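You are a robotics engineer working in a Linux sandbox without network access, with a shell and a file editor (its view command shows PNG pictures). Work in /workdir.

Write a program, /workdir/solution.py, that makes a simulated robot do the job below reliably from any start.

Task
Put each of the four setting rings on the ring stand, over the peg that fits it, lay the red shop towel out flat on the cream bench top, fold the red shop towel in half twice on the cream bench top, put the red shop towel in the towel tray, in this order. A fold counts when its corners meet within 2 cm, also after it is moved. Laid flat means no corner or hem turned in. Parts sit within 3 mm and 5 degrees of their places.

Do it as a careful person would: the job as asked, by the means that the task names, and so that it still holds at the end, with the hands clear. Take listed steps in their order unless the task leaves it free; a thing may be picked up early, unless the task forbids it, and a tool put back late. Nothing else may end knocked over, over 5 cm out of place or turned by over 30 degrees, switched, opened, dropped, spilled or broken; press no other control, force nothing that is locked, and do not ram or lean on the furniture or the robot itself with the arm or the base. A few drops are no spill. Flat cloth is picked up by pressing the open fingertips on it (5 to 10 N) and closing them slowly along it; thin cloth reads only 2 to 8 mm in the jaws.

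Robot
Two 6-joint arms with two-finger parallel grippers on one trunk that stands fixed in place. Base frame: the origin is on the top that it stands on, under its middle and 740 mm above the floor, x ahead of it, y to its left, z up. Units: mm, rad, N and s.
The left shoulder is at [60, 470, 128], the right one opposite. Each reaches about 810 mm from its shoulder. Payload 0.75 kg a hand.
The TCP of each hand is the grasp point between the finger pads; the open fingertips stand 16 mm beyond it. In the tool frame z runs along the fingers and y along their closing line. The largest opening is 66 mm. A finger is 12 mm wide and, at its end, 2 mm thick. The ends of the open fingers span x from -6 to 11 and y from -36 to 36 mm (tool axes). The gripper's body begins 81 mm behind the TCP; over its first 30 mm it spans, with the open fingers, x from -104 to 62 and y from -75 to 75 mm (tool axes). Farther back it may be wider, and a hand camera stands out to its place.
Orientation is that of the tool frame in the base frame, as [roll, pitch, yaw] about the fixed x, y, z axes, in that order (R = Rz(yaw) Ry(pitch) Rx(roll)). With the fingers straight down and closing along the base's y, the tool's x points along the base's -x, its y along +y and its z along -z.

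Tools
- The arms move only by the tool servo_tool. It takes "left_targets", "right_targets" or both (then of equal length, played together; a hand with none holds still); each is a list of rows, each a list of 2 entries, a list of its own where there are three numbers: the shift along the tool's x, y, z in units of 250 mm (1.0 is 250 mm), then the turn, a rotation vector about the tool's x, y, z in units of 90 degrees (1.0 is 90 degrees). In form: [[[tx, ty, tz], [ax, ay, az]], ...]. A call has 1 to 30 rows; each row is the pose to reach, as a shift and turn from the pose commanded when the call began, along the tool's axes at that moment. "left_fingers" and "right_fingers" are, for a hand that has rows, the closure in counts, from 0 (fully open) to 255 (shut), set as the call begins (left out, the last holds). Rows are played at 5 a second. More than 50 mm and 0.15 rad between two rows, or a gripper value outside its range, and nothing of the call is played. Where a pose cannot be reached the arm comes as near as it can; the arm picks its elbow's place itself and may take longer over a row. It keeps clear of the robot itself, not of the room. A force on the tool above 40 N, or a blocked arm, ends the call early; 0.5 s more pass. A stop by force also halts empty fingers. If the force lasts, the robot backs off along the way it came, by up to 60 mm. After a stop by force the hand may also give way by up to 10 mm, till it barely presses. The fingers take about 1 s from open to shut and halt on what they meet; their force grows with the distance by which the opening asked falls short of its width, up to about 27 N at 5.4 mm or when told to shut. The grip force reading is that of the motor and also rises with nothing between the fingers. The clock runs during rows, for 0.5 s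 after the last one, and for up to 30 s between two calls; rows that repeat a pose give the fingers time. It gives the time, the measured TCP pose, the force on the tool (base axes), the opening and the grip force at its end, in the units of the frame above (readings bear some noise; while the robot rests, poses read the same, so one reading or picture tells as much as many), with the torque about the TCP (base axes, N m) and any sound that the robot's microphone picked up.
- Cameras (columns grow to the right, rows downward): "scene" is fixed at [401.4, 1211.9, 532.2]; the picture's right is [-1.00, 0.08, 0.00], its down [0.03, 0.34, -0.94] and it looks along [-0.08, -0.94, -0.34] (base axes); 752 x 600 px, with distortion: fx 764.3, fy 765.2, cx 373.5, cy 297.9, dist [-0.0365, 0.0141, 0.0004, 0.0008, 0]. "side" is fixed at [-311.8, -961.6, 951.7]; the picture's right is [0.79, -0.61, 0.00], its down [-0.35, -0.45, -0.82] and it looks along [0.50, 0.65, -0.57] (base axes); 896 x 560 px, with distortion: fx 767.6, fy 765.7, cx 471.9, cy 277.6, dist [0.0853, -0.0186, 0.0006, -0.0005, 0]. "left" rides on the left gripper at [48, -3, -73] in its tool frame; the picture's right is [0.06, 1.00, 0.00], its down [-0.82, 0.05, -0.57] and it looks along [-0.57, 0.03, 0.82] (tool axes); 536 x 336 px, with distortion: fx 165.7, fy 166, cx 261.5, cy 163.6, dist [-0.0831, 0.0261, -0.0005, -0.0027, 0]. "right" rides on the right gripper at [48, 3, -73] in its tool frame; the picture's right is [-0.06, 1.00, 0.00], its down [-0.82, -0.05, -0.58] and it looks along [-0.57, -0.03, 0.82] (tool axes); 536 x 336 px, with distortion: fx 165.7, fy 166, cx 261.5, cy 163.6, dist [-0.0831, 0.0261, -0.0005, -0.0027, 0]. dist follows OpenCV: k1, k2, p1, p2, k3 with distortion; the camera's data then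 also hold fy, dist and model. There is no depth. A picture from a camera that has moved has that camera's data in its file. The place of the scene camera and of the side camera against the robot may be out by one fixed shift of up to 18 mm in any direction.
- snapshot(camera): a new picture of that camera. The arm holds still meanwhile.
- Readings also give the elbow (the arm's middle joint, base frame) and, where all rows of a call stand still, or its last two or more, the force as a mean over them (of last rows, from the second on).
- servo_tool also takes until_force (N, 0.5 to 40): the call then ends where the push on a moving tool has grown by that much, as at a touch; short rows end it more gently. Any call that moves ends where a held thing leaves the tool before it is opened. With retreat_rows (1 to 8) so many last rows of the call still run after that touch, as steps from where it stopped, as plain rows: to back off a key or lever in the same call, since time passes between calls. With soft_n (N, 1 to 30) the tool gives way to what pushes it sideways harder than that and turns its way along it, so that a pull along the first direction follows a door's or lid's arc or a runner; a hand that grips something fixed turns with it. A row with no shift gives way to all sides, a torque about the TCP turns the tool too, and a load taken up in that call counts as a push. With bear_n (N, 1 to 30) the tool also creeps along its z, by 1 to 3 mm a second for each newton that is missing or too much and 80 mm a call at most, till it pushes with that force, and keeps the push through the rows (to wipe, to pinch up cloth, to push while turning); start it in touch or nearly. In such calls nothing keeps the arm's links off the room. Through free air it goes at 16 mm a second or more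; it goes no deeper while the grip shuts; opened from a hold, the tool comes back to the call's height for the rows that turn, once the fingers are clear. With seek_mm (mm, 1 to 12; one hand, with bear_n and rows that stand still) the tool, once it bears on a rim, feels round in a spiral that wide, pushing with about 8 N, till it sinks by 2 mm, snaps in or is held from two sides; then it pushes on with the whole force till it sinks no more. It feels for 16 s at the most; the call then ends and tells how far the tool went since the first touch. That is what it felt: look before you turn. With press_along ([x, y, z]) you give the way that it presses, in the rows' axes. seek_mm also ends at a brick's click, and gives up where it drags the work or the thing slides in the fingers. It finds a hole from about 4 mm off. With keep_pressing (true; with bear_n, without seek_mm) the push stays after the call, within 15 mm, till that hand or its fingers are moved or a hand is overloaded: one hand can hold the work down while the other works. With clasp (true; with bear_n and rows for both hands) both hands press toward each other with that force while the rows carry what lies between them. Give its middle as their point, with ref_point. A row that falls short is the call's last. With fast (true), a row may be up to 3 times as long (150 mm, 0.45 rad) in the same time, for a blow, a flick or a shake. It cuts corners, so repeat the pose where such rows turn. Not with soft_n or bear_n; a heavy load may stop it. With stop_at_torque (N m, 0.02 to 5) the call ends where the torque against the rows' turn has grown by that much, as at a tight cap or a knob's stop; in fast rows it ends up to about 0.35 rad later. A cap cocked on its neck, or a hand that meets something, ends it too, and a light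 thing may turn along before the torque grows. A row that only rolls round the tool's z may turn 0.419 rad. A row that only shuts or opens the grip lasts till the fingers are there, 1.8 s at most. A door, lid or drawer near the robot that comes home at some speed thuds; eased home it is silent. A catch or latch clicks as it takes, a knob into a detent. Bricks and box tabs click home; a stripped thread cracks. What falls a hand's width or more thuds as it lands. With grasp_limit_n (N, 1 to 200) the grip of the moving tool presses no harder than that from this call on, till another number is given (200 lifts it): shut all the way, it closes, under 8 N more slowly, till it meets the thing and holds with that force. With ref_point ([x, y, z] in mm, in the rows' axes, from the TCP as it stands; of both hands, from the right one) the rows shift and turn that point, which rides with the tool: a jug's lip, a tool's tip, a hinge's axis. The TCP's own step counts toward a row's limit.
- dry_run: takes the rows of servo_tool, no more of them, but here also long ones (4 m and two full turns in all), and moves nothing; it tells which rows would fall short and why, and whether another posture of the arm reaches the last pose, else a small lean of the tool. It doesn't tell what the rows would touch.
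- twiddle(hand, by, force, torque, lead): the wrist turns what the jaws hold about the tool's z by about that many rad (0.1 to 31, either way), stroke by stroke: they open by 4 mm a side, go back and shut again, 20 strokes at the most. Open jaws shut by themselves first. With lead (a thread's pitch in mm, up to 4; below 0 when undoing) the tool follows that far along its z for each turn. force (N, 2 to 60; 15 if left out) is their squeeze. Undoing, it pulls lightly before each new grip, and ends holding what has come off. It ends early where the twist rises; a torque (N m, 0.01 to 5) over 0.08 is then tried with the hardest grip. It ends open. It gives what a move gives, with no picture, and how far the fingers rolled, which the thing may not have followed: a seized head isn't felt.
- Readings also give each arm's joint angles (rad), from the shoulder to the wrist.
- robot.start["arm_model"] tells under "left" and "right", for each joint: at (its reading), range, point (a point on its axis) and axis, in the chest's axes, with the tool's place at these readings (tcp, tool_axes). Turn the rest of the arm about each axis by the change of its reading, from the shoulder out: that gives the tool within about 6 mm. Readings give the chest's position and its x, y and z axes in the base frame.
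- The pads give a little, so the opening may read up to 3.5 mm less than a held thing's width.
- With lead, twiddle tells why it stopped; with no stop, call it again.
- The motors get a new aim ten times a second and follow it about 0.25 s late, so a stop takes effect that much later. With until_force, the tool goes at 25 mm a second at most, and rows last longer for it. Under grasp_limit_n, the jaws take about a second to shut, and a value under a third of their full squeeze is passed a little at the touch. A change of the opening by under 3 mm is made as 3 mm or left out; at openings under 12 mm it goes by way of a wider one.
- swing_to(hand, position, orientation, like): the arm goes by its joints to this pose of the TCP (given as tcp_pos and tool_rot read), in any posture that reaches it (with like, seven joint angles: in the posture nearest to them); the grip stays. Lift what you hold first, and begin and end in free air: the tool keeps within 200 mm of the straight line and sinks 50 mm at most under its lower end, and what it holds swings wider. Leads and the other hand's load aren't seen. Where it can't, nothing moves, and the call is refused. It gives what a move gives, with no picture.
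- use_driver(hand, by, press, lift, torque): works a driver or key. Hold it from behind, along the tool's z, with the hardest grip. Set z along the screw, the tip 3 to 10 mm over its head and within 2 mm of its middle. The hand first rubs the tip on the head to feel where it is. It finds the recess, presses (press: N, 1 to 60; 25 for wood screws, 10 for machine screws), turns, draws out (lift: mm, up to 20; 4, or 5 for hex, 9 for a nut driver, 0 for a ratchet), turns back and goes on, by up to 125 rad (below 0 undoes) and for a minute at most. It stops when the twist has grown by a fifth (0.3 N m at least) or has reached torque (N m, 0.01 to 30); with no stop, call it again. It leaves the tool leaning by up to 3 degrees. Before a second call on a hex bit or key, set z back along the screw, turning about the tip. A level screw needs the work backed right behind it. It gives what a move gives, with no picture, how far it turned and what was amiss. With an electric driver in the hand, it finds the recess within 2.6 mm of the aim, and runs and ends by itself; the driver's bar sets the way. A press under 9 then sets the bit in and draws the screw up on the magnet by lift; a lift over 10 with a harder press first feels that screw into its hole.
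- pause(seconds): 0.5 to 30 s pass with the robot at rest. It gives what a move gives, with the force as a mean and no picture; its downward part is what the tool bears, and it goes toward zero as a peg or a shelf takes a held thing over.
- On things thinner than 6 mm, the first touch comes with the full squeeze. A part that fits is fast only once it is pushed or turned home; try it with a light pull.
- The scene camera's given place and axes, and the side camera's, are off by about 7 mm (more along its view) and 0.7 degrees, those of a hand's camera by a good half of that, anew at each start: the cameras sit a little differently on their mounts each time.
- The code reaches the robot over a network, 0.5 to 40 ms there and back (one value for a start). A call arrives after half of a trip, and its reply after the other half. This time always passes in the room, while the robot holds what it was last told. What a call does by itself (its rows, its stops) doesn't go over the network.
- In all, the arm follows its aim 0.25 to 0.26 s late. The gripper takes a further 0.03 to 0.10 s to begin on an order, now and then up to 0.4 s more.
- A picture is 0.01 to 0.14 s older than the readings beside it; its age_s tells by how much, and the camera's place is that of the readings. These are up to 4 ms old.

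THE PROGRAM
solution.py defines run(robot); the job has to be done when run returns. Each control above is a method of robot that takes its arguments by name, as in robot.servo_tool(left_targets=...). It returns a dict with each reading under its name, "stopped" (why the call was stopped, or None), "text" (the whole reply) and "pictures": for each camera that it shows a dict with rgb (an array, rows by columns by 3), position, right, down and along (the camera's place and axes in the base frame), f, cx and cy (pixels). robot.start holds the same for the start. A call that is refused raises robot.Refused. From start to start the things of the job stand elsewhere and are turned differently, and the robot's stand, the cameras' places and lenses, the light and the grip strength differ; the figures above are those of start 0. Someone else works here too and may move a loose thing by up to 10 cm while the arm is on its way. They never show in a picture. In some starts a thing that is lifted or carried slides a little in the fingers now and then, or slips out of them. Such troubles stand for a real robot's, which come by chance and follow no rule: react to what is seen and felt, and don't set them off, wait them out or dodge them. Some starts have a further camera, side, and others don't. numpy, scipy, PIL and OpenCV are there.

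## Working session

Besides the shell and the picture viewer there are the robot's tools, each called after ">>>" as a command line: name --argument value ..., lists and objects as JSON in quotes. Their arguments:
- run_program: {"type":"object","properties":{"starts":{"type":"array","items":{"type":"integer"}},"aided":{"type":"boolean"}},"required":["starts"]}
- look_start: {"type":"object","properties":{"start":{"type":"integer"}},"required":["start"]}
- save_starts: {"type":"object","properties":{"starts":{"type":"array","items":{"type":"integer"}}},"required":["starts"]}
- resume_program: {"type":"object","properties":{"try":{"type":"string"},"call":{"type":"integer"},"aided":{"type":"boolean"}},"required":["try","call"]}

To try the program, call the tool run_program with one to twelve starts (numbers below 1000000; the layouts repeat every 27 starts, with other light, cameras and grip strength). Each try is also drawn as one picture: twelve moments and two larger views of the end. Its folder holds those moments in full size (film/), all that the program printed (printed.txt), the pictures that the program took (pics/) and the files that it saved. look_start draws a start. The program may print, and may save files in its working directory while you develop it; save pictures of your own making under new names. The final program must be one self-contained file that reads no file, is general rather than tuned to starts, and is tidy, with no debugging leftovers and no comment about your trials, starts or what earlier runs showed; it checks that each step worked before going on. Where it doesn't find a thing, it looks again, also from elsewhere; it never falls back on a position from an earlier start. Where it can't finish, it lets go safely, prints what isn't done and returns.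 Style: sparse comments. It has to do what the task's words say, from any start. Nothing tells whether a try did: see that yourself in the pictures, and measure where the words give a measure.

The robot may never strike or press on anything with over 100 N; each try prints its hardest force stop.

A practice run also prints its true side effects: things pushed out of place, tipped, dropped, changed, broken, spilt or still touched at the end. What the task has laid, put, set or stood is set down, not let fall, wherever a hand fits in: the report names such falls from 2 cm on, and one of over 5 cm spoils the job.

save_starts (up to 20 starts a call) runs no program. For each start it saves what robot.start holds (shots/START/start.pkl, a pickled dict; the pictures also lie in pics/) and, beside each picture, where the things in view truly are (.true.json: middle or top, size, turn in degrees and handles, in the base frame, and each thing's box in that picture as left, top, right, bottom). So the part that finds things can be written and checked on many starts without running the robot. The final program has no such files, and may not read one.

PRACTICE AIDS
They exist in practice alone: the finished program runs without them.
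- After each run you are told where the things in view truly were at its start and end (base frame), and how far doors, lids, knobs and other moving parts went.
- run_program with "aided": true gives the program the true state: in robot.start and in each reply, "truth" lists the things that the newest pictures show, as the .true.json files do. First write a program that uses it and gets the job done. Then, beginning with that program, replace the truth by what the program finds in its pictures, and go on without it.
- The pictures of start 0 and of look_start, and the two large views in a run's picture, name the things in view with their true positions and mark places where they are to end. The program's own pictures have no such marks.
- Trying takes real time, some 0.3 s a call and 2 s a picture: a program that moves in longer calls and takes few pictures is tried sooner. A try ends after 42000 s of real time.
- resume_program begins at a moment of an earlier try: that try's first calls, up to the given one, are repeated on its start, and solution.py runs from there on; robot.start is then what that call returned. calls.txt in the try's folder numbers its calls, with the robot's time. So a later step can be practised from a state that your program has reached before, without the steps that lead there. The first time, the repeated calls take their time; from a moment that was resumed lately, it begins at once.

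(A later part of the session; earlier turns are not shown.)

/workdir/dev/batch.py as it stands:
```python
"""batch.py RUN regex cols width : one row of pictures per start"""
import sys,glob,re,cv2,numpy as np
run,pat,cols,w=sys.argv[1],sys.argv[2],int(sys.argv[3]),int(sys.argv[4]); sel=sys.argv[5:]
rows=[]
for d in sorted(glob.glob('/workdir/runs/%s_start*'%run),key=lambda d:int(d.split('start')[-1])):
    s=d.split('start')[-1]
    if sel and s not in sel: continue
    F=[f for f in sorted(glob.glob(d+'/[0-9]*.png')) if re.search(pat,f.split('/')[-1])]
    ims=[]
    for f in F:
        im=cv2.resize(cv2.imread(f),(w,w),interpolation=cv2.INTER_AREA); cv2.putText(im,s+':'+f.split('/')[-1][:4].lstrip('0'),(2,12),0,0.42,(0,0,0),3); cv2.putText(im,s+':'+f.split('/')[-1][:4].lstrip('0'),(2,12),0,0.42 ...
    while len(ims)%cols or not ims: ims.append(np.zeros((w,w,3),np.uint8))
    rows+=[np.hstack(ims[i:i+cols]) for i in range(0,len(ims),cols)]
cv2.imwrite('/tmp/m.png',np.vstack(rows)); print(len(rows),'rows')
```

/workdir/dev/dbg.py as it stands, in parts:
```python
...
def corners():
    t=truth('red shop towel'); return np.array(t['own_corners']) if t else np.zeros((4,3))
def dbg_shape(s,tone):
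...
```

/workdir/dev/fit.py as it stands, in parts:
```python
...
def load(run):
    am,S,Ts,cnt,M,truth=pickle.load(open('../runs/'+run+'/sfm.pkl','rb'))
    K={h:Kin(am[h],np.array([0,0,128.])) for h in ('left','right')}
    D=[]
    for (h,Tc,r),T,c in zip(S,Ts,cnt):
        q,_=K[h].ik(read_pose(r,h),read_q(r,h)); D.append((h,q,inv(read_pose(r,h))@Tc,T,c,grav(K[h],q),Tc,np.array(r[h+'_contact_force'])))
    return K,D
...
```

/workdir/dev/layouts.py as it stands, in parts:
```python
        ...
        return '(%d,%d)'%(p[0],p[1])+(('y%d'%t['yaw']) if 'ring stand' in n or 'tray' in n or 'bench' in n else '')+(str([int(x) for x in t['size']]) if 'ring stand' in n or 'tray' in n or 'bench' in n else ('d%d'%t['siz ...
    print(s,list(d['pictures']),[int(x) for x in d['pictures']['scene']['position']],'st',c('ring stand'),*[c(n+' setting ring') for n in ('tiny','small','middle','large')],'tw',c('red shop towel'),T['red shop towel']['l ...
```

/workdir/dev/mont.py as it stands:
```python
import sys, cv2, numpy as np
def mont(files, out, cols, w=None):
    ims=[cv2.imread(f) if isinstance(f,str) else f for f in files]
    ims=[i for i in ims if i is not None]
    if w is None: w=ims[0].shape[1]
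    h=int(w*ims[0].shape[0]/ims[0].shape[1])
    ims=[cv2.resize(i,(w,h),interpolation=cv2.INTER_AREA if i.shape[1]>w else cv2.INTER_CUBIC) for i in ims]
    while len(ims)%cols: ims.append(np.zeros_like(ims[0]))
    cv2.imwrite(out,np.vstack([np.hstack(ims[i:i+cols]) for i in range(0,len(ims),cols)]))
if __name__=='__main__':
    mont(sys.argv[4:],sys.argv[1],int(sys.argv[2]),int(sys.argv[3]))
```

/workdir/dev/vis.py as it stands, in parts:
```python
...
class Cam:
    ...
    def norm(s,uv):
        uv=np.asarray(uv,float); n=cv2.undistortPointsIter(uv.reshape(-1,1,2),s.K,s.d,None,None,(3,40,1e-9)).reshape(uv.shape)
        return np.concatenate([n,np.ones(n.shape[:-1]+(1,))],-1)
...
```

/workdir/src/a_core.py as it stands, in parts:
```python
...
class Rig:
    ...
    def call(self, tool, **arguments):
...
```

View /tmp/m.png

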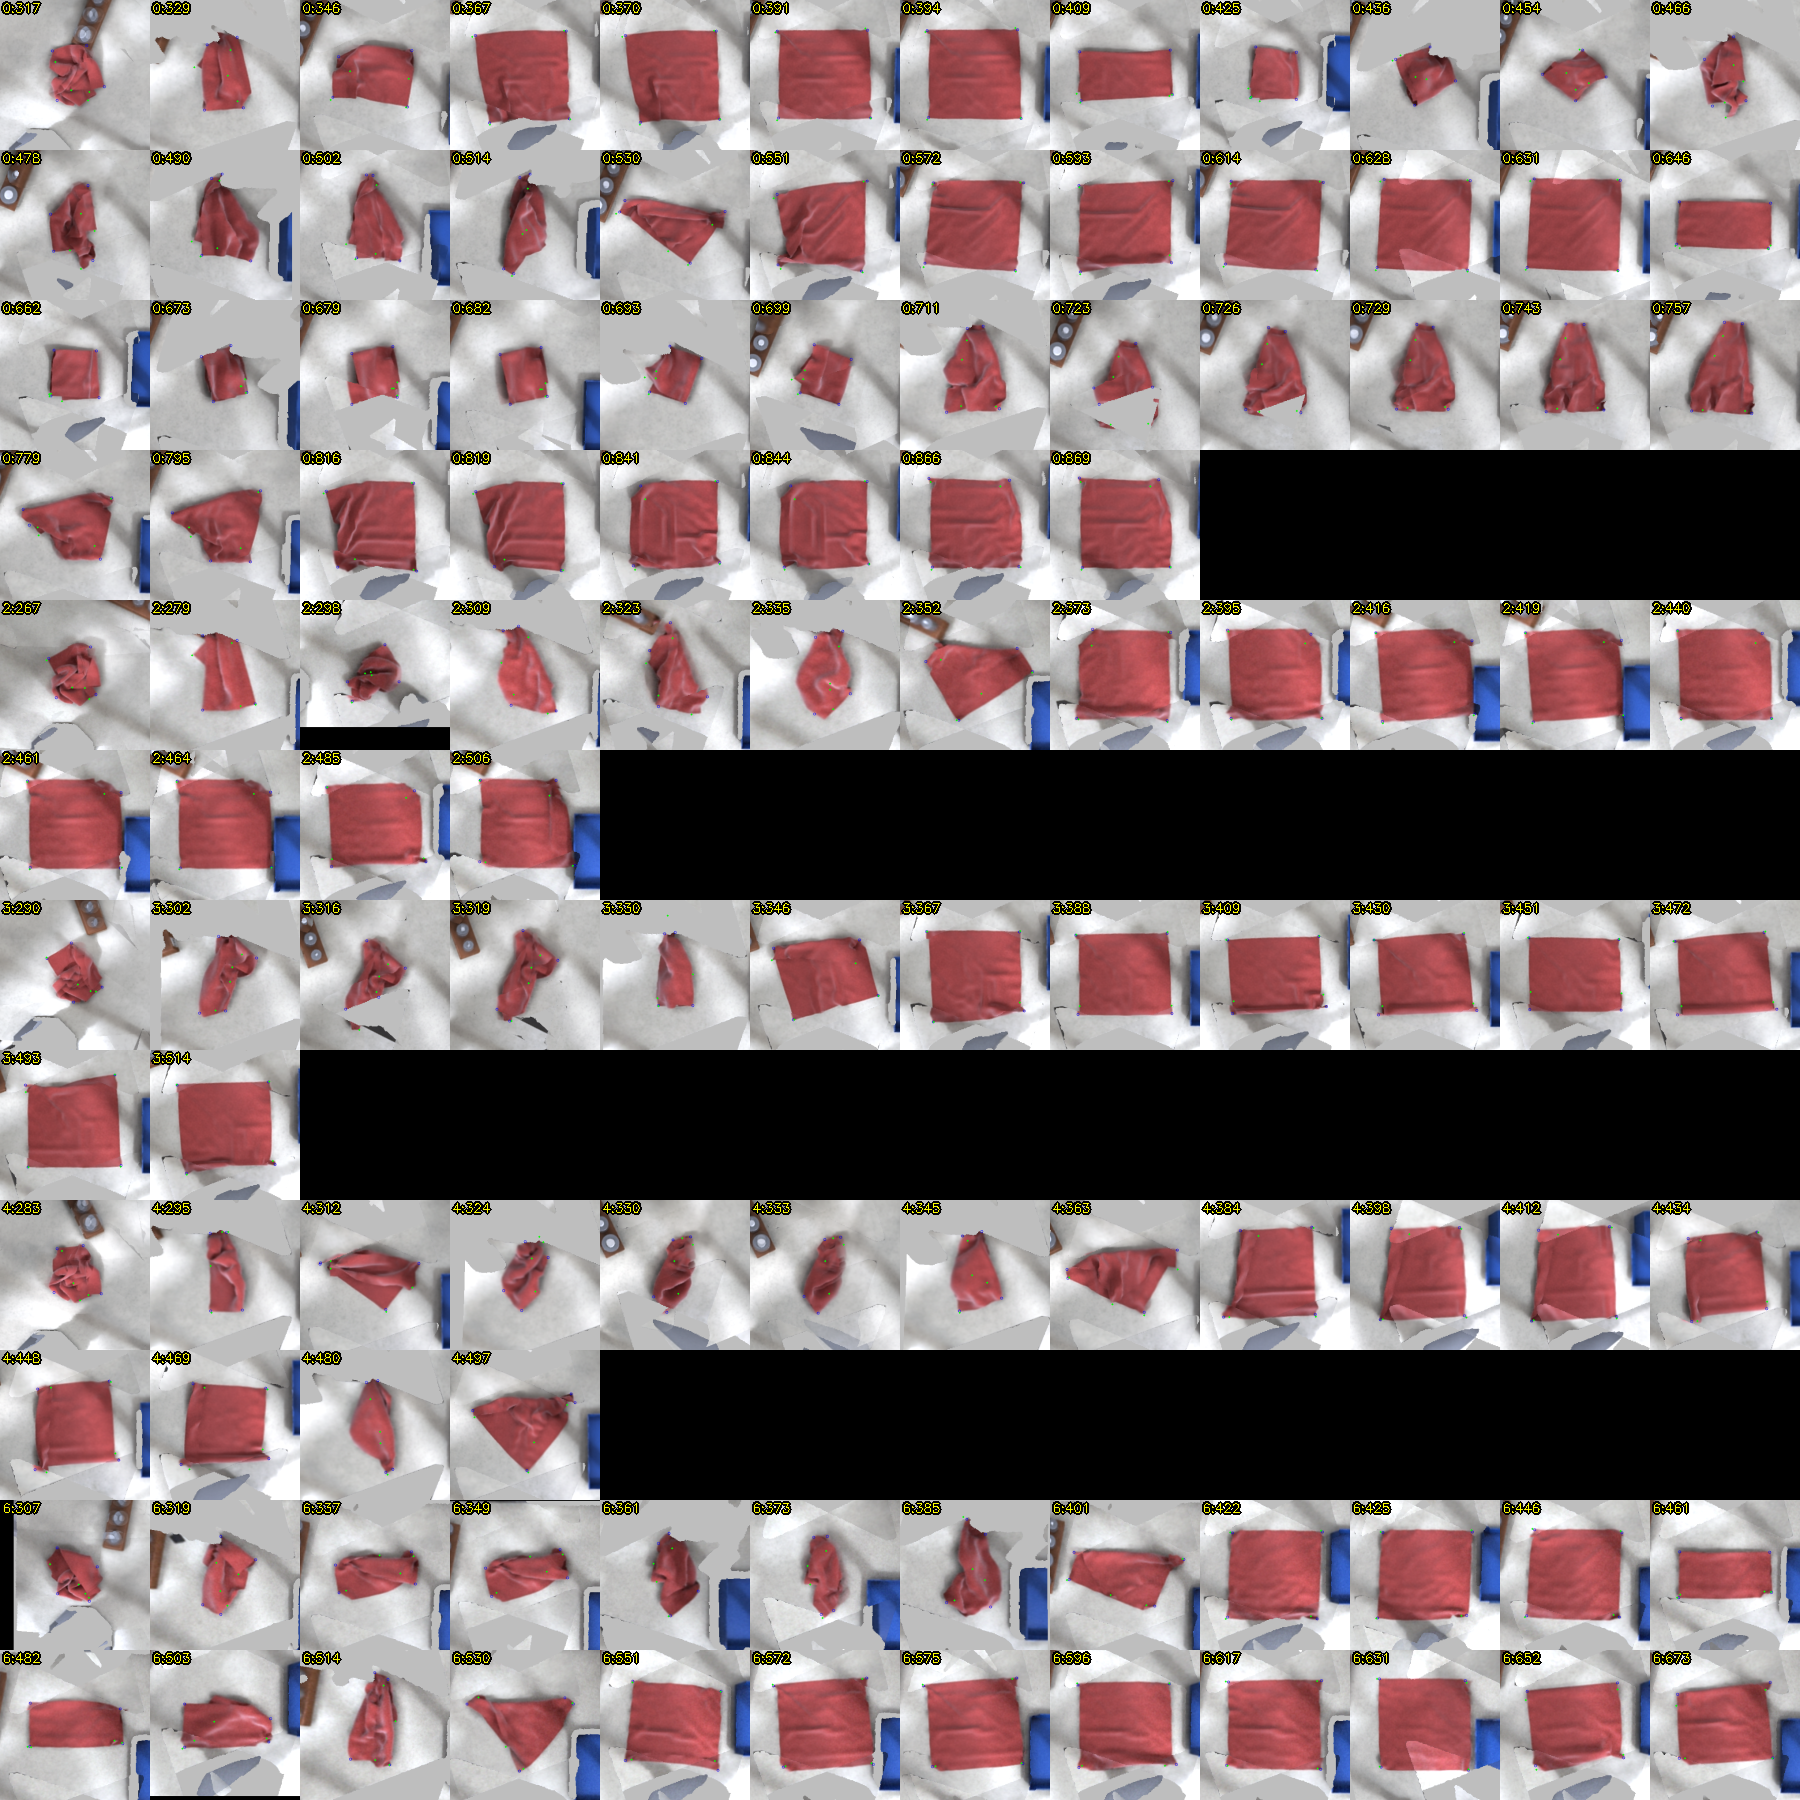

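```bash
cd /workdir && cat > dev/zoom.py <<'E'
"""zoom.py RUN cols width start:call ..."""
import sys,glob,cv2,numpy as np
run,cols,w=sys.argv[1],int(sys.argv[2]),int(sys.argv[3]); ims=[]
for a in sys.argv[4:]:
    s,n=a.split(':'); f=glob.glob('/workdir/runs/%s_start%s/%04d_*.png'%(run,s,int(n)))[0]; im=cv2.imread(f)
    if 'shape' in f: im=im[45:295,45:295]
    im=cv2.resize(im,(w,w),interpolation=cv2.INTER_CUBIC); cv2.putText(im,a,(2,14),0,0.5,(0,0,0),3); cv2.putText(im,a,(2,14),0,0.5,(0,255,255),1); ims.append(im)
while len(ims)%cols: ims.append(np.zeros((w,w,3),np.uint8))
cv2.imwrite('/tmp/m.png',np.vstack([np.hstack(ims[i:i+cols]) for i in range(0,len(ims),cols)]))
E
python3 dev/zoom.py 051 5 340 0:394 2:373 2:395 2:440 3:367 3:388 3:409 3:430 3:493 3:514 6:446 5:337 5:358 6:596 6:652; grep -n "def smooth_off" -A14 /tmp/src_039/f_towel.py; sed -n '/spread 2/,/spread 6/p' runs/051_start3/log.txt | grep -v "checkpoint\|KEEP\|hover" | cut -c1-230
```

```text
222:    def smooth_off(self, hands):
223-        """Let go by opening on the bench, which flattens the pinch."""
224-        low = [h for h in hands if tip_of(self.arms[h].true)[2] < 25]
225-        for h in low:
226-            self.bear({h: 0}, 5, 5)
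227-            self.bear({h: 46}, 5, 5)
228-        self.release(hands, 46)
229-
230-    # ---- spreading
231-
232-    def tip_grips(self, hand, shape, tip, attempt, toward=None):
233-        """Ways to pinch the hem beside a tip; after two misses, with one finger on the bench."""
234-        for turn, (extra, ear) in itertools.product((1, -1), enumerate((EAR, 70, 100))):
235-            width = 44 + 10 * (attempt % 2)
236-            depth, spot, out = shape.beside(tip, turn, ear + width / 2 - 22, width)
[346 577s] spread 2 area 0.74 (array([258.2 , 295.  , 211.9 , 312.94]), np.float64(18.381534315654076), np.float64(21.163087495201708))
[346 577s]   hem [229.77 138.51] length 299.18 bow 5.35 out [-0.96 -0.27] 275.44 True
[350 586s]   pressed left at [265. 128.] err [ 1.1 -1.2  1.1] closing 0.7 lean 0.00 F 10.96 w 37.70
[350 586s]   pressed right at [ 336. -122.] err [1.5 2.4 2.6] closing -2.1 lean 0.10 F 9.21 w 38.10
[351 592s]   shut left at [265. 128.] err [-0.1 -0.4  1. ] closing -0.2 lean 0.00 F 9.70 w 2.70
[351 592s]   shut right at [ 336. -122.] err [1.  3.1 2.4] closing -1.8 lean 0.10 F 9.59 w 2.70
[353 594s]   hoist -0.28 [0.  0.3]
[355 600s]   hang3 [[532, 190, 42], [536, -110, 45], [505, -105, 279], [500, 179, 286]]
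[367 619s] shape area 0.96 len [307, 310, 269, 315] bow [5, 12, 10, 3] corners [[92, 182], [129, -126], [398, -111], [399, 204]] | true [[399, 203, 3], [400, -113, 1], [158, -112, 1], [91, 181, 2]] 0.93 25.00
[367 619s] spread 3 area 0.96 (array([320.58, 301.7 , 277.38, 309.36]), np.float64(11.545999504008108), np.float64(9.90910252634278))
[367 619s]   hem [ 397.86 -110.59] length 315.08 bow 3.63 out [ 1. -0.] 305.10 True
[371 627s]   pressed left at [376. 185.] err [ 1.7 -1.2  1.6] closing 1.7 lean 0.00 F 9.94 w 37.70
[371 627s]   pressed right at [375. -91.] err [0.3 1.  1.6] closing -0.3 lean 0.00 F 10.97 w 37.70
[372 630s]   shut left at [376. 185.] err [ 1.1 -1.4  1.6] closing 1.1 lean 0.00 F 9.39 w 1.70
[372 630s]   shut right at [375. -91.] err [-0.2  0.9  2.1] closing 0.2 lean 0.00 F 9.91 w 2.70
[374 631s]   hoist 0.00 [0. 0.]
[376 638s]   hang3 [[92, 189, 316], [98, -118, 302], [83, -148, 51], [64, 160, 32]]
[388 656s] shape area 0.90 len [268, 318, 274, 309] bow [10, 4, 3, 2] corners [[229, 177], [231, -141], [504, -125], [497, 185]] | true [[499, 184, 1], [508, -126, 1], [258, -140, 1], [257, 172, 1]] 0.87 11.00
[388 656s] spread 4 area 0.90 (array([273.48, 312.12, 276.05, 302.13]), np.float64(3.963695711580459), np.float64(10.001224956999474))
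[388 656s]   hem [228.65 177.27] length 318.73 bow 4.82 out [-1.   -0.01] 285.54 True
[392 665s]   pressed left at [251. 157.] err [ 0.2 -0.3  1.6] closing 0.2 lean 0.00 F 11.11 w 37.70
[392 665s]   pressed right at [ 252. -121.] err [2.2 1.8 2.3] closing -2.2 lean 0.00 F 11.13 w 37.70
[393 671s]   shut left at [251. 157.] err [ 0.  -1.9  2.1] closing 0.0 lean 0.00 F 10.32 w 2.40
[393 671s]   shut right at [ 252. -121.] err [0.8 0.8 2.7] closing -0.8 lean 0.00 F 9.58 w 2.40
[395 673s]   hoist -0.00 [0. 0.]
[397 679s]   hang3 [[531, 195, 75], [525, -115, 75], [517, -111, 278], [504, 174, 279]]
[409 698s] shape area 0.82 len [250, 321, 240, 310] bow [4, 6, 16, 2] corners [[117, 189], [140, -131], [379, -105], [367, 204]] | true [[368, 209, 1], [381, -107, 1], [181, -120, 6], [159, 184, 1]] 0.79 18.00
[409 698s] spread 5 area 0.82 (array([258.4 , 305.01, 242.82, 311.84]), np.float64(4.438890939245001), np.float64(14.786800916023685))
[409 698s]   hem [ 379.47 -105.35] length 310.08 bow 2.15 out [1.   0.04] 309.56 True
[413 706s]   pressed left at [345. 184.] err [ 1.1 -0.4  1.6] closing 1.0 lean 0.00 F 11.06 w 37.70
[413 706s]   pressed right at [354. -86.] err [1.1 1.8 1.7] closing -1.2 lean 0.00 F 10.82 w 38.10
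[414 712s]   shut left at [345. 184.] err [ 1.2 -0.9  1.7] closing 1.1 lean 0.00 F 9.68 w 2.40
[414 712s]   shut right at [354. -86.] err [0.5 2.5 1.5] closing -0.6 lean 0.00 F 9.94 w 2.70
[416 714s]   hoist -0.03 [0. 0.]
[418 720s]   hang3 [[93, 191, 315], [98, -114, 301], [81, -144, 50], [85, 164, 32]]
[430 739s] shape area 0.86 len [255, 335, 265, 305] bow [15, 2, 10, 5] corners [[229, 177], [244, -158], [506, -114], [484, 191]] | true [[484, 192, 1], [509, -115, 2], [269, -146, 2], [259, 163, 1]] 0.83 14.00
[430 739s] spread 6 area 0.86 (array([258.23, 313.29, 270.61, 299.1 ]), np.float64(8.668895868309898), np.float64(12.768511948205125))
```

View /tmp/m.png

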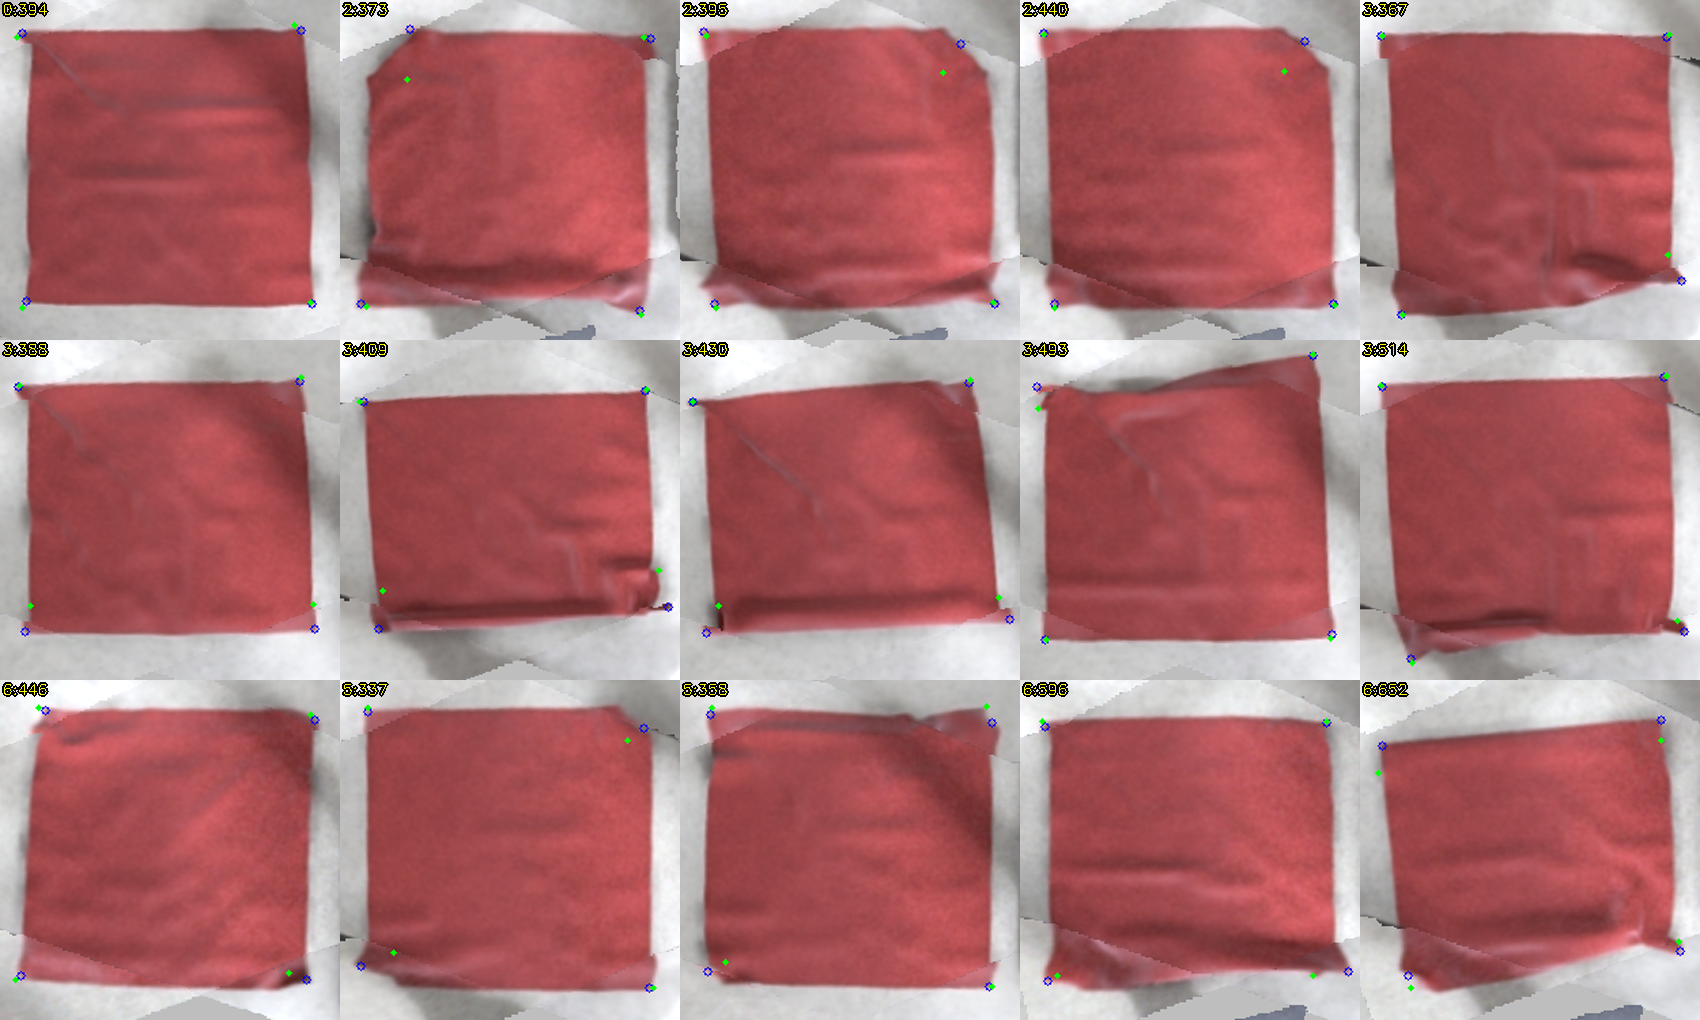

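```bash
cd /workdir && for s in 0 1 5 7 8 9 10 11; do echo == $s; awk '/STAGE step1/{p=1} p{print} /STAGE step3/{p=0} /spread 0/{p=0}' runs/051_start$s/log.txt | grep "STAGE\|shut\|hang5\|tray\|look_around" | sed 's/open.*| \[\[/[[/; s/err.*lean/lean/' | cut -c1-170; done; python3 dev/batch.py 051 hang5 2 400 1 5 7 8 9 10 11 >/dev/null; python3 dev/mont.py /tmp/m.png 5 340 runs/051_start{0,1,5,7,8,9,10,11}/*hang5.png
```

```text
== 0
[409 694s] STAGE step1 near [33, 33, 10, 10] max 324 [[212, 187, 7], [242, 199, 3], [234, -117, 8], [238, -125, 3]]
[414 710s]   shut left at [370.  34.] lean 0.30 F 14.75 w 3.80
[414 710s]   shut right at [244.  29.] lean 0.00 F 11.01 w 4.50
[418 714s]   hang5 [[222, 164, 39], [245, 150, 37], [208, 130, 60], [215, 133, 39]]
[425 728s] STAGE step2 near [8, 31, 32, 8] max 58 [[234, 51, 6], [267, 57, 3], [224, 18, 1], [238, 47, 1]]
[646 1243s] STAGE step1 near [16, 16, 18, 18] max 324 [[237, -116, 5], [225, -107, 1], [235, 208, 3], [228, 192, 7]]
[651 1259s]   shut left at [375.  38.] lean 0.20 F 11.62 w 3.30
[651 1259s]   shut right at [246.  43.] lean 0.00 F 11.73 w 5.80
[655 1264s]   hang5 [[234, 138, 24], [217, 145, 43], [223, 173, 36], [232, 149, 29]]
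[662 1278s] STAGE step2 near [9, 46, 8, 8] max 51 [[234, 65, 1], [208, 27, 1], [225, 69, 8], [233, 71, 8]]
== 1
[365 613s] STAGE step1 near [7, 13, 13, 7] max 318 [[220, 190, 4], [222, -126, 6], [234, -128, 1], [225, 185, 2]]
[370 627s]   shut left at [369.  34.] lean 0.20 F 13.36 w 3.10
[370 627s]   shut right at [240.  34.] lean 0.00 F 9.79 w 3.50
[374 632s]   hang5 [[214, 144, 40], [219, 97, 42], [224, 132, 28], [225, 145, 31]]
[381 647s] STAGE step2 near [12, 20, 10, 10] max 29 [[210, 50, 3], [210, 27, 1], [220, 44, 1], [221, 53, 5]]
[384 654s] tray [ 1.53 -1.36  0.01] 21 0.70
[447 728s] look_around []
[451 745s]   shut right at [301. -97.] lean 0.25 F 10.14 w 2.00
[464 762s] STAGE step3 near [8, 24, 16, 8] max 37 [[250, -236, 8], [247, -269, 5], [260, -249, 5], [258, -234, 9]]
== 5
[415 747s] STAGE step1 near [8, 8, 11, 11] max 320 [[225, -124, 2], [232, -120, 1], [241, 196, 3], [232, 190, 1]]
[420 764s]   shut left at [366.  36.] lean 0.30 F 10.66 w 3.60
[420 764s]   shut right at [241.  38.] lean 0.00 F 11.83 w 7.50
[424 769s]   hang5 [[224, 119, 29], [236, 121, 27], [227, 133, 27], [230, 148, 44]]
[431 783s] STAGE step2 near [10, 9, 13, 9] max 21 [[227, 40, 1], [240, 52, 2], [231, 61, 1], [232, 48, 3]]
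[434 790s] tray [ 1.25 -1.61  0.  ] 36 0.77
[438 799s]   shut right at [301. -95.] lean 0.25 F 9.64 w 5.70
[449 814s] STAGE step3 near [10, 5, 7, 5] max 12 [[242, -269, 5], [251, -261, 5], [244, -259, 6], [251, -264, 9]]
== 7
[381 656s] STAGE step1 near [5, 6, 6, 5] max 318 [[223, 197, 3], [222, -115, 3], [222, -121, 1], [228, 196, 1]]
[386 672s]   shut left at [370.  31.] lean 0.30 F 11.14 w 3.40
[386 672s]   shut right at [242.  35.] lean 0.00 F 12.07 w 4.20
[390 676s]   hang5 [[212, 162, 40], [217, 131, 42], [222, 131, 28], [217, 148, 32]]
[397 690s] STAGE step2 near [8, 31, 10, 8] max 36 [[221, 61, 5], [218, 28, 1], [234, 55, 1], [228, 63, 2]]
[400 697s] tray [ 0.01 -0.54 -0.01] 24 0.57
[463 768s] look_around []
[467 787s]   shut right at [298. -99.] lean 0.25 F 8.67 w 8.70
[480 804s] STAGE step3 near [5, 27, 8, 5] max 29 [[244, -248, 11], [241, -274, 5], [254, -250, 5], [248, -246, 9]]
== 8
[416 712s] STAGE step1 near [8, 8, 9, 9] max 318 [[227, 206, 3], [234, 209, 1], [232, -103, 1], [226, -109, 3]]
[421 729s]   shut left at [366.  50.] lean 0.30 F 12.65 w 3.20
[421 729s]   shut right at [241.  52.] lean 0.00 F 11.44 w 3.20
[425 733s]   hang5 [[224, 192, 47], [237, 183, 37], [233, 166, 35], [229, 149, 30]]
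[432 748s] STAGE step2 near [9, 5, 5, 10] max 16 [[228, 73, 5], [236, 69, 4], [234, 65, 3], [228, 57, 1]]
[435 754s] tray [-1.41 -0.86 -0.01] 36 0.50
[439 764s]   shut right at [299. -84.] lean 0.25 F 8.85 w 3.80
[448 781s] STAGE step3 near [8, 3, 3, 5] max 9 [[192, -206, 11], [200, -210, 9], [197, -211, 8], [193, -211, 5]]
== 9
[537 990s] STAGE step1 near [7, 7, 5, 5] max 313 [[228, 174, 1], [235, 176, 1], [246, -137, 3], [249, -133, 4]]
[542 1006s]   shut left at [380.  29.] lean 0.30 F 10.36 w 3.50
[542 1006s]   shut right at [257.  23.] lean 0.00 F 12.72 w 5.00
[546 1010s]   hang5 [[220, 129, 47], [226, 122, 42], [229, 103, 40], [227, 102, 46]]
[553 1024s] STAGE step2 near [5, 5, 5, 14] max 18 [[238, 36, 3], [243, 36, 1], [245, 31, 1], [240, 18, 2]]
[556 1032s] tray [-4.26 -0.19  0.01] 27 0.96
[619 1101s] look_around []
[623 1118s]   shut right at [ 325. -111.] lean 0.25 F 9.54 w 4.80
[632 1133s] STAGE step3 near [3, 3, 4, 6] max 7 [[238, -359, 10], [241, -358, 9], [244, -360, 7], [240, -364, 7]]
== 10
[398 666s] STAGE step1 near [9, 9, 8, 8] max 318 [[235, -118, 1], [227, -122, 4], [232, 196, 6], [239, 196, 2]]
[403 683s]   shut left at [372.  35.] lean 0.20 F 11.74 w 3.30
[403 683s]   shut right at [243.  38.] lean 0.00 F 11.61 w 4.60
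[407 688s]   hang5 [[245, 162, 35], [232, 145, 34], [216, 174, 46], [233, 171, 41]]
[414 702s] STAGE step2 near [15, 16, 6, 6] max 28 [[238, 50, 1], [227, 38, 1], [225, 65, 6], [227, 60, 3]]
[417 709s] tray [ 1.03 -0.98 -0.  ] 19 0.58
[480 781s] look_around []
[484 799s]   shut right at [300. -88.] lean 0.25 F 8.13 w 4.00
[495 814s] STAGE step3 near [9, 9, 5, 5] max 21 [[246, -271, 6], [241, -278, 5], [236, -258, 11], [238, -260, 7]]
== 11
[419 744s] STAGE step1 near [10, 4, 4, 10] max 315 [[231, 208, 16], [233, -107, 4], [237, -107, 3], [236, 202, 9]]
[424 761s]   shut left at [371.  49.] lean 0.20 F 13.42 w 4.30
[424 761s]   shut right at [241.  49.] lean 0.00 F 11.46 w 4.30
[428 766s]   hang5 [[230, 181, 34], [234, 135, 28], [238, 147, 23], [239, 165, 31]]
[435 780s] STAGE step2 near [10, 12, 12, 10] max 28 [[234, 74, 17], [234, 51, 1], [238, 62, 1], [239, 68, 11]]
[438 787s] tray [-0.58 -1.76 -0.  ] 31 0.43
[501 861s] look_around []
[505 878s]   shut right at [305. -83.] lean 0.25 F 10.52 w 5.80
[514 894s] STAGE step3 near [7, 9, 9, 7] max 21 [[205, -205, 24], [203, -213, 5], [208, -205, 6], [209, -207, 18]]
```

View /tmp/m.png

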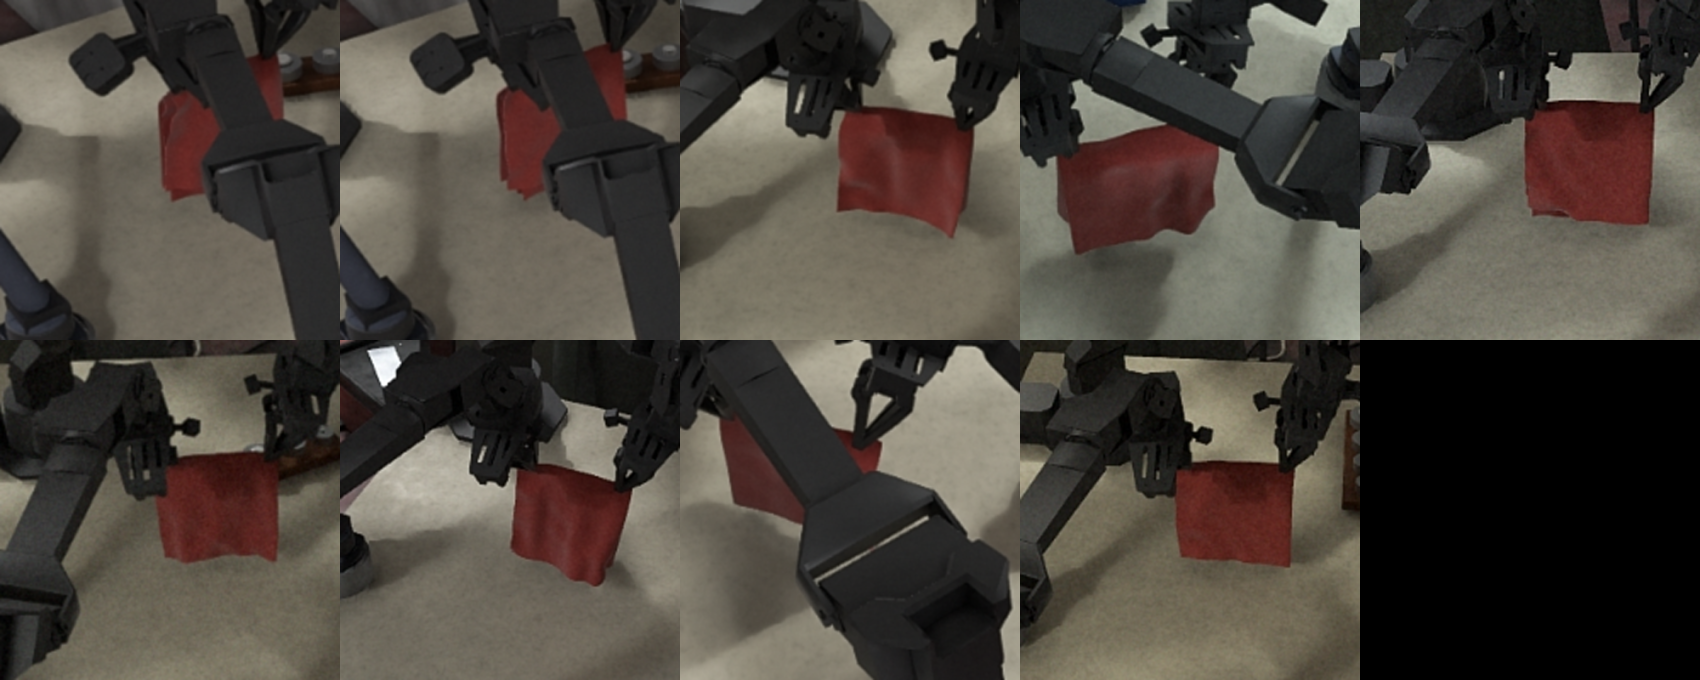

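```bash
cd /workdir && cat dev/lib.py | head -60; cat > dev/raw.py <<'E'
"""raw.py RUN cols scale half start:call[:hand] ... crops about the true corners"""
import sys,pickle,cv2,numpy as np
run,cols,k,half=sys.argv[1],int(sys.argv[2]),float(sys.argv[3]),int(sys.argv[4]); ims=[]
def views(s):
    f=open('/workdir/runs/%s_start%s/views.pkl'%(run,s),'rb')
    while True:
        try: yield pickle.load(f)
        except EOFError: return
for a in sys.argv[5:]:
    s,n=a.split(':')[:2]; v=[v for v in views(s) if v['call']==int(n)][0]; im=cv2.imdecode(v['png'],1)
    C=np.array(v['truth']['red shop towel']['own_corners']); T=v['T']; c=(C-T[:3,3])@T[:3,:3]
    uv=cv2.projectPoints(c,np.zeros(3),np.zeros(3),v['K'],v['dist'])[0][:,0]; u,w=uv[np.linalg.norm(c,axis=1).argmin()].astype(int)
    im=cv2.resize(cv2.copyMakeBorder(im,300,300,300,300,0)[w+300-half:w+300+half,u+300-half:u+300+half],None,fx=k,fy=k,interpolation=cv2.INTER_CUBIC)
    for p in uv: cv2.circle(im,tuple(((p-[u-half,w-half]+0.5)*k).astype(int).tolist()),2,(0,255,0),-1)
    cv2.putText(im,a+' d%d'%np.linalg.norm(c,axis=1).min(),(2,14),0,0.5,(0,255,255),1); ims.append(im)
while len(ims)%cols: ims.append(np.zeros_like(ims[0]))
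cv2.imwrite('/tmp/m.png',np.vstack([np.hstack(ims[i:i+cols]) for i in range(0,len(ims),cols)]))
E
python3 dev/raw.py 051 4 4 50 0:408 0:424 0:645 7:396 1:380 10:413 6:460 11:434
```

```text
import numpy as np, pickle, time, os, sys, cv2
from scipy.spatial.transform import Rotation as Ro
J6=[0,1,3,4,5,6]
def rotv(v): return cv2.Rodrigues(np.asarray(v,float))[0]
def logr(R): return Ro.from_matrix(R).as_rotvec()
def pose(p,R):
    T=np.eye(4); T[:3,:3]=R; T[:3,3]=p; return T
def inv(T): return pose(-T[:3,:3].T@T[:3,3],T[:3,:3].T)
def tool_rot(heading,tilt=0.,spin=0.):
    # heading: way the camera looks; tilt: fingers lean that way; spin about the tool's z
    return rotv([0,0,heading])@rotv([0,-tilt,0])@np.diag([-1.,1,-1])@rotv([0,0,spin])
class Kin:
    def __init__(s,m,chest):
        s.at=np.array(m['at'])[J6]; s.pt=np.array(m['point'])[J6]+chest
        s.ax=np.array(m['axis'])[J6]; s.ax/=np.linalg.norm(s.ax,axis=1)[:,None]
        s.rng=np.array(m['range'])[J6]
        U,_,V=np.linalg.svd(np.array(m['tool_axes']).T)
        s.T0=pose(np.array(m['tcp'])+chest,U@V)
    def fk(s,q,full=False):
        T=np.eye(4); P=[];A=[]
        for j in range(6):
            P.append(T[:3,:3]@s.pt[j]+T[:3,3]); A.append(T[:3,:3]@s.ax[j])
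            R=rotv(s.ax[j]*(q[j]-s.at[j])); T=T@pose(s.pt[j]-R@s.pt[j],R)
        T=T@s.T0
        if not full: return T
        P=np.array(P);A=np.array(A)
        return T,np.vstack([np.cross(A,T[:3,3]-P).T,A.T]),P,A
    def ik(s,T,q):
        q=np.array(q,float); W=np.array([1,1,1,200,200,200.])
        for _ in range(30):
            F,J,_,_=s.fk(q,True)
            e=np.r_[T[:3,3]-F[:3,3],logr(T[:3,:3]@F[:3,:3].T)]*W
            if np.abs(e).max()<0.01: break
            J=J*W[:,None]; d=np.linalg.solve(J.T@J+np.eye(6)*4,J.T@e)
            q+=d*min(1,0.4/np.abs(d).max())
        return q,np.linalg.norm(e)
def read_pose(r,h): return pose(r[h+'_tcp_pos'],Ro.from_euler('xyz',r[h+'_tool_rot']).as_matrix())
def read_q(r,h): return np.array(r[h+'_joint angles'])[J6]
class Log:
    def __init__(s,robot): s.r=robot; s.log=[('start',{},robot.start)]; s.start=robot.start; s.Refused=robot.Refused; s.last=robot.start
    def __getattr__(s,n):
        def f(**k):
            r=getattr(s.r,n)(**k); s.log.append((n,k,r))
            if 'left_tcp_pos' in r: s.last=r
            return r
        return f
    def note(s,**k): s.log.append(('note',k,{}))
    def save(s,n='log.pkl'): pickle.dump(s.log,open(n,'wb'))
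def rows_to(C,T,step=40,ang=0.13):
    D=inv(C)@T; v=logr(D[:3,:3]); n=int(max(1,np.ceil(max(np.linalg.norm(D[:3,3])/step,np.linalg.norm(v)/ang))))
    return [[(D[:3,3]*k/n/250).tolist(),(v*k/n/(np.pi/2)).tolist()] for k in range(1,n+1)]
```

View /tmp/m.png

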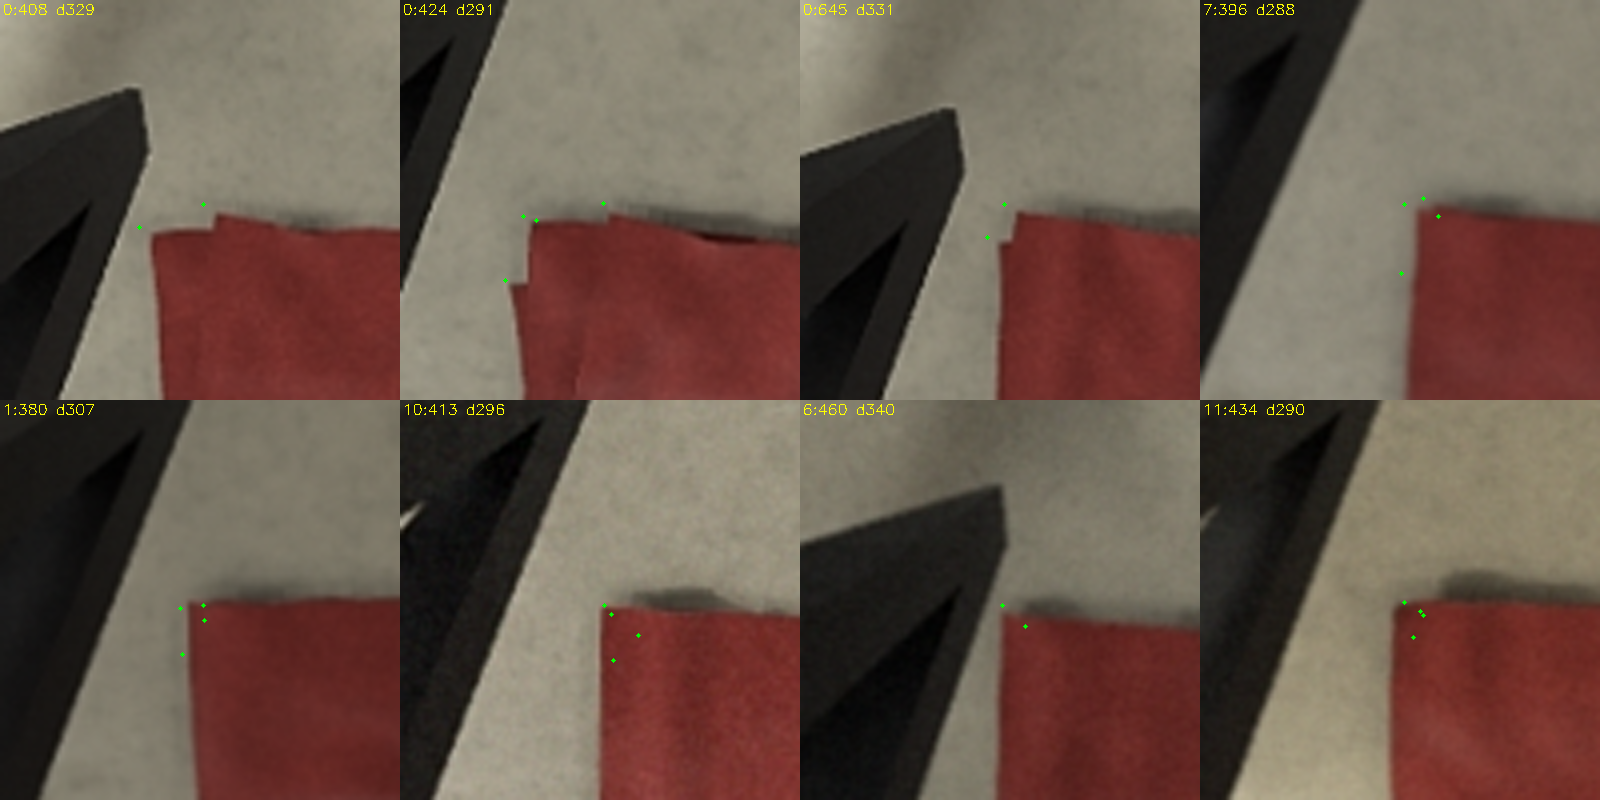

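```bash
cd /workdir && cat dev/x_e1.py; for r in 040 041; do for d in runs/${r}_start*; do echo == $d; grep "shut\|STAGE\|TROUBLE\|VAR\|EXP" $d/log.txt | sed 's/err.*lean/lean/' | cut -c1-170; done; done; ls runs/040_start18/*.png runs/041_start18/*.png | tr '\n' ' ' | sed 's/runs\///g'
```

```text
def stage(T,what,shape):
    C=corners(); D=norm(C[:,None]-C[None]); D2=norm(C[:,None,:2]-C[None,:,:2])
    dbg('STAGE',what,C.astype(int).tolist(),'nearest',np.sort(D,1)[:,1].round(),'max3 %.0f max2 %.0f'%(D.max(),D2.max()),'open',truth('red shop towel').get('lies_open')); dbg_keep(T,what)
def load(robot,RUN):
    rig,x=resume(robot,RUN); world=World(rig.arms); world.__dict__.update(x['world'])
    return Towel(rig,world,x['place'])
def run(robot):
    import traceback
    dbg('begin',time.strftime('%H:%M:%S'),os.getcwd())
    try: run0(robot)
    except Exception: dbg('CRASH',traceback.format_exc()); print('crash')
def run0(robot):
    if VARIANT()==18:
        T=load(robot,'039_start18/ck_394'); shape=T.look(np.array([266.,35]))
        for inset in (45,36,45):
            poses,out=T.hem_grips(shape,np.zeros(2),44,inset)
            try: d=T.lay_by_hem(poses,out,44,inset); shape=T.look(T.place+[100 if d[0]>0 else -25,0])
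            except Missed: shape=T.look(shape.centre)
            stage(T,'laid',shape)
    else:
        T=load(robot,'039_start22/ck_354'); shape=T.look(np.array([305.,35]))
        shape=T.second_fold(shape); stage(T,'fold2',shape)
        shape=T.stow(shape); stage(T,'tray',shape)
== runs/040_start18
[409 639s]   shut left at [371. 178.] lean 0.00 F 9.60 w 2.60
[409 639s]   shut right at [ 369. -107.] lean 0.00 F 9.65 w 2.20
[428 673s] STAGE laid [[228, 187, 3], [236, -127, 1], [542, -113, 4], [490, 169, 1]] nearest [263. 306. 287. 263.] max3 434 max2 434 open 0.89
[440 692s]   shut left at [450. 175.] lean 0.00 F 9.64 w 2.20
[440 692s]   shut right at [ 499. -100.] lean 0.10 F 8.88 w 2.20
[459 723s] STAGE laid [[273, 219, 3], [233, -93, 1], [477, -118, 1], [476, 152, 1]] nearest [214. 245. 245. 214.] max3 394 max2 394 open 0.79
[471 744s]   shut left at [452. 179.] lean 0.00 F 10.04 w 3.00
[471 744s]   shut right at [ 446. -103.] lean 0.00 F 9.39 w 4.80
== runs/041_start22
[380 588s]   shut left at [361.  35.] lean 0.10 F 13.06 w 4.20
[380 588s]   shut right at [233.  36.] lean 0.20 F 11.33 w 2.50
[423 647s]   shut left at [360.  40.] lean 0.10 F 13.12 w 7.30
[423 647s]   shut right at [234.  28.] lean 0.20 F 11.96 w 10.90
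[433 666s] STAGE fold2 [[251, 50, 4], [221, 9, 1], [267, 69, 3], [295, 80, 13]] nearest [25. 51. 25. 32.] max3 103 max2 103 open 0.31
[441 684s]   shut right at [320. -99.] lean 0.12 F 9.94 w 2.10
040_start18/0397_shape.png 040_start18/0413_hang3.png 040_start18/0415_laid3.png 040_start18/0428_shape.png 040_start18/0444_hang3.png 040_start18/0446_laid3.png 040_start18/0459_shape.png 040_start18/film.png ls: cannot access 'runs/041_start18/*.png': No such file or directory
```

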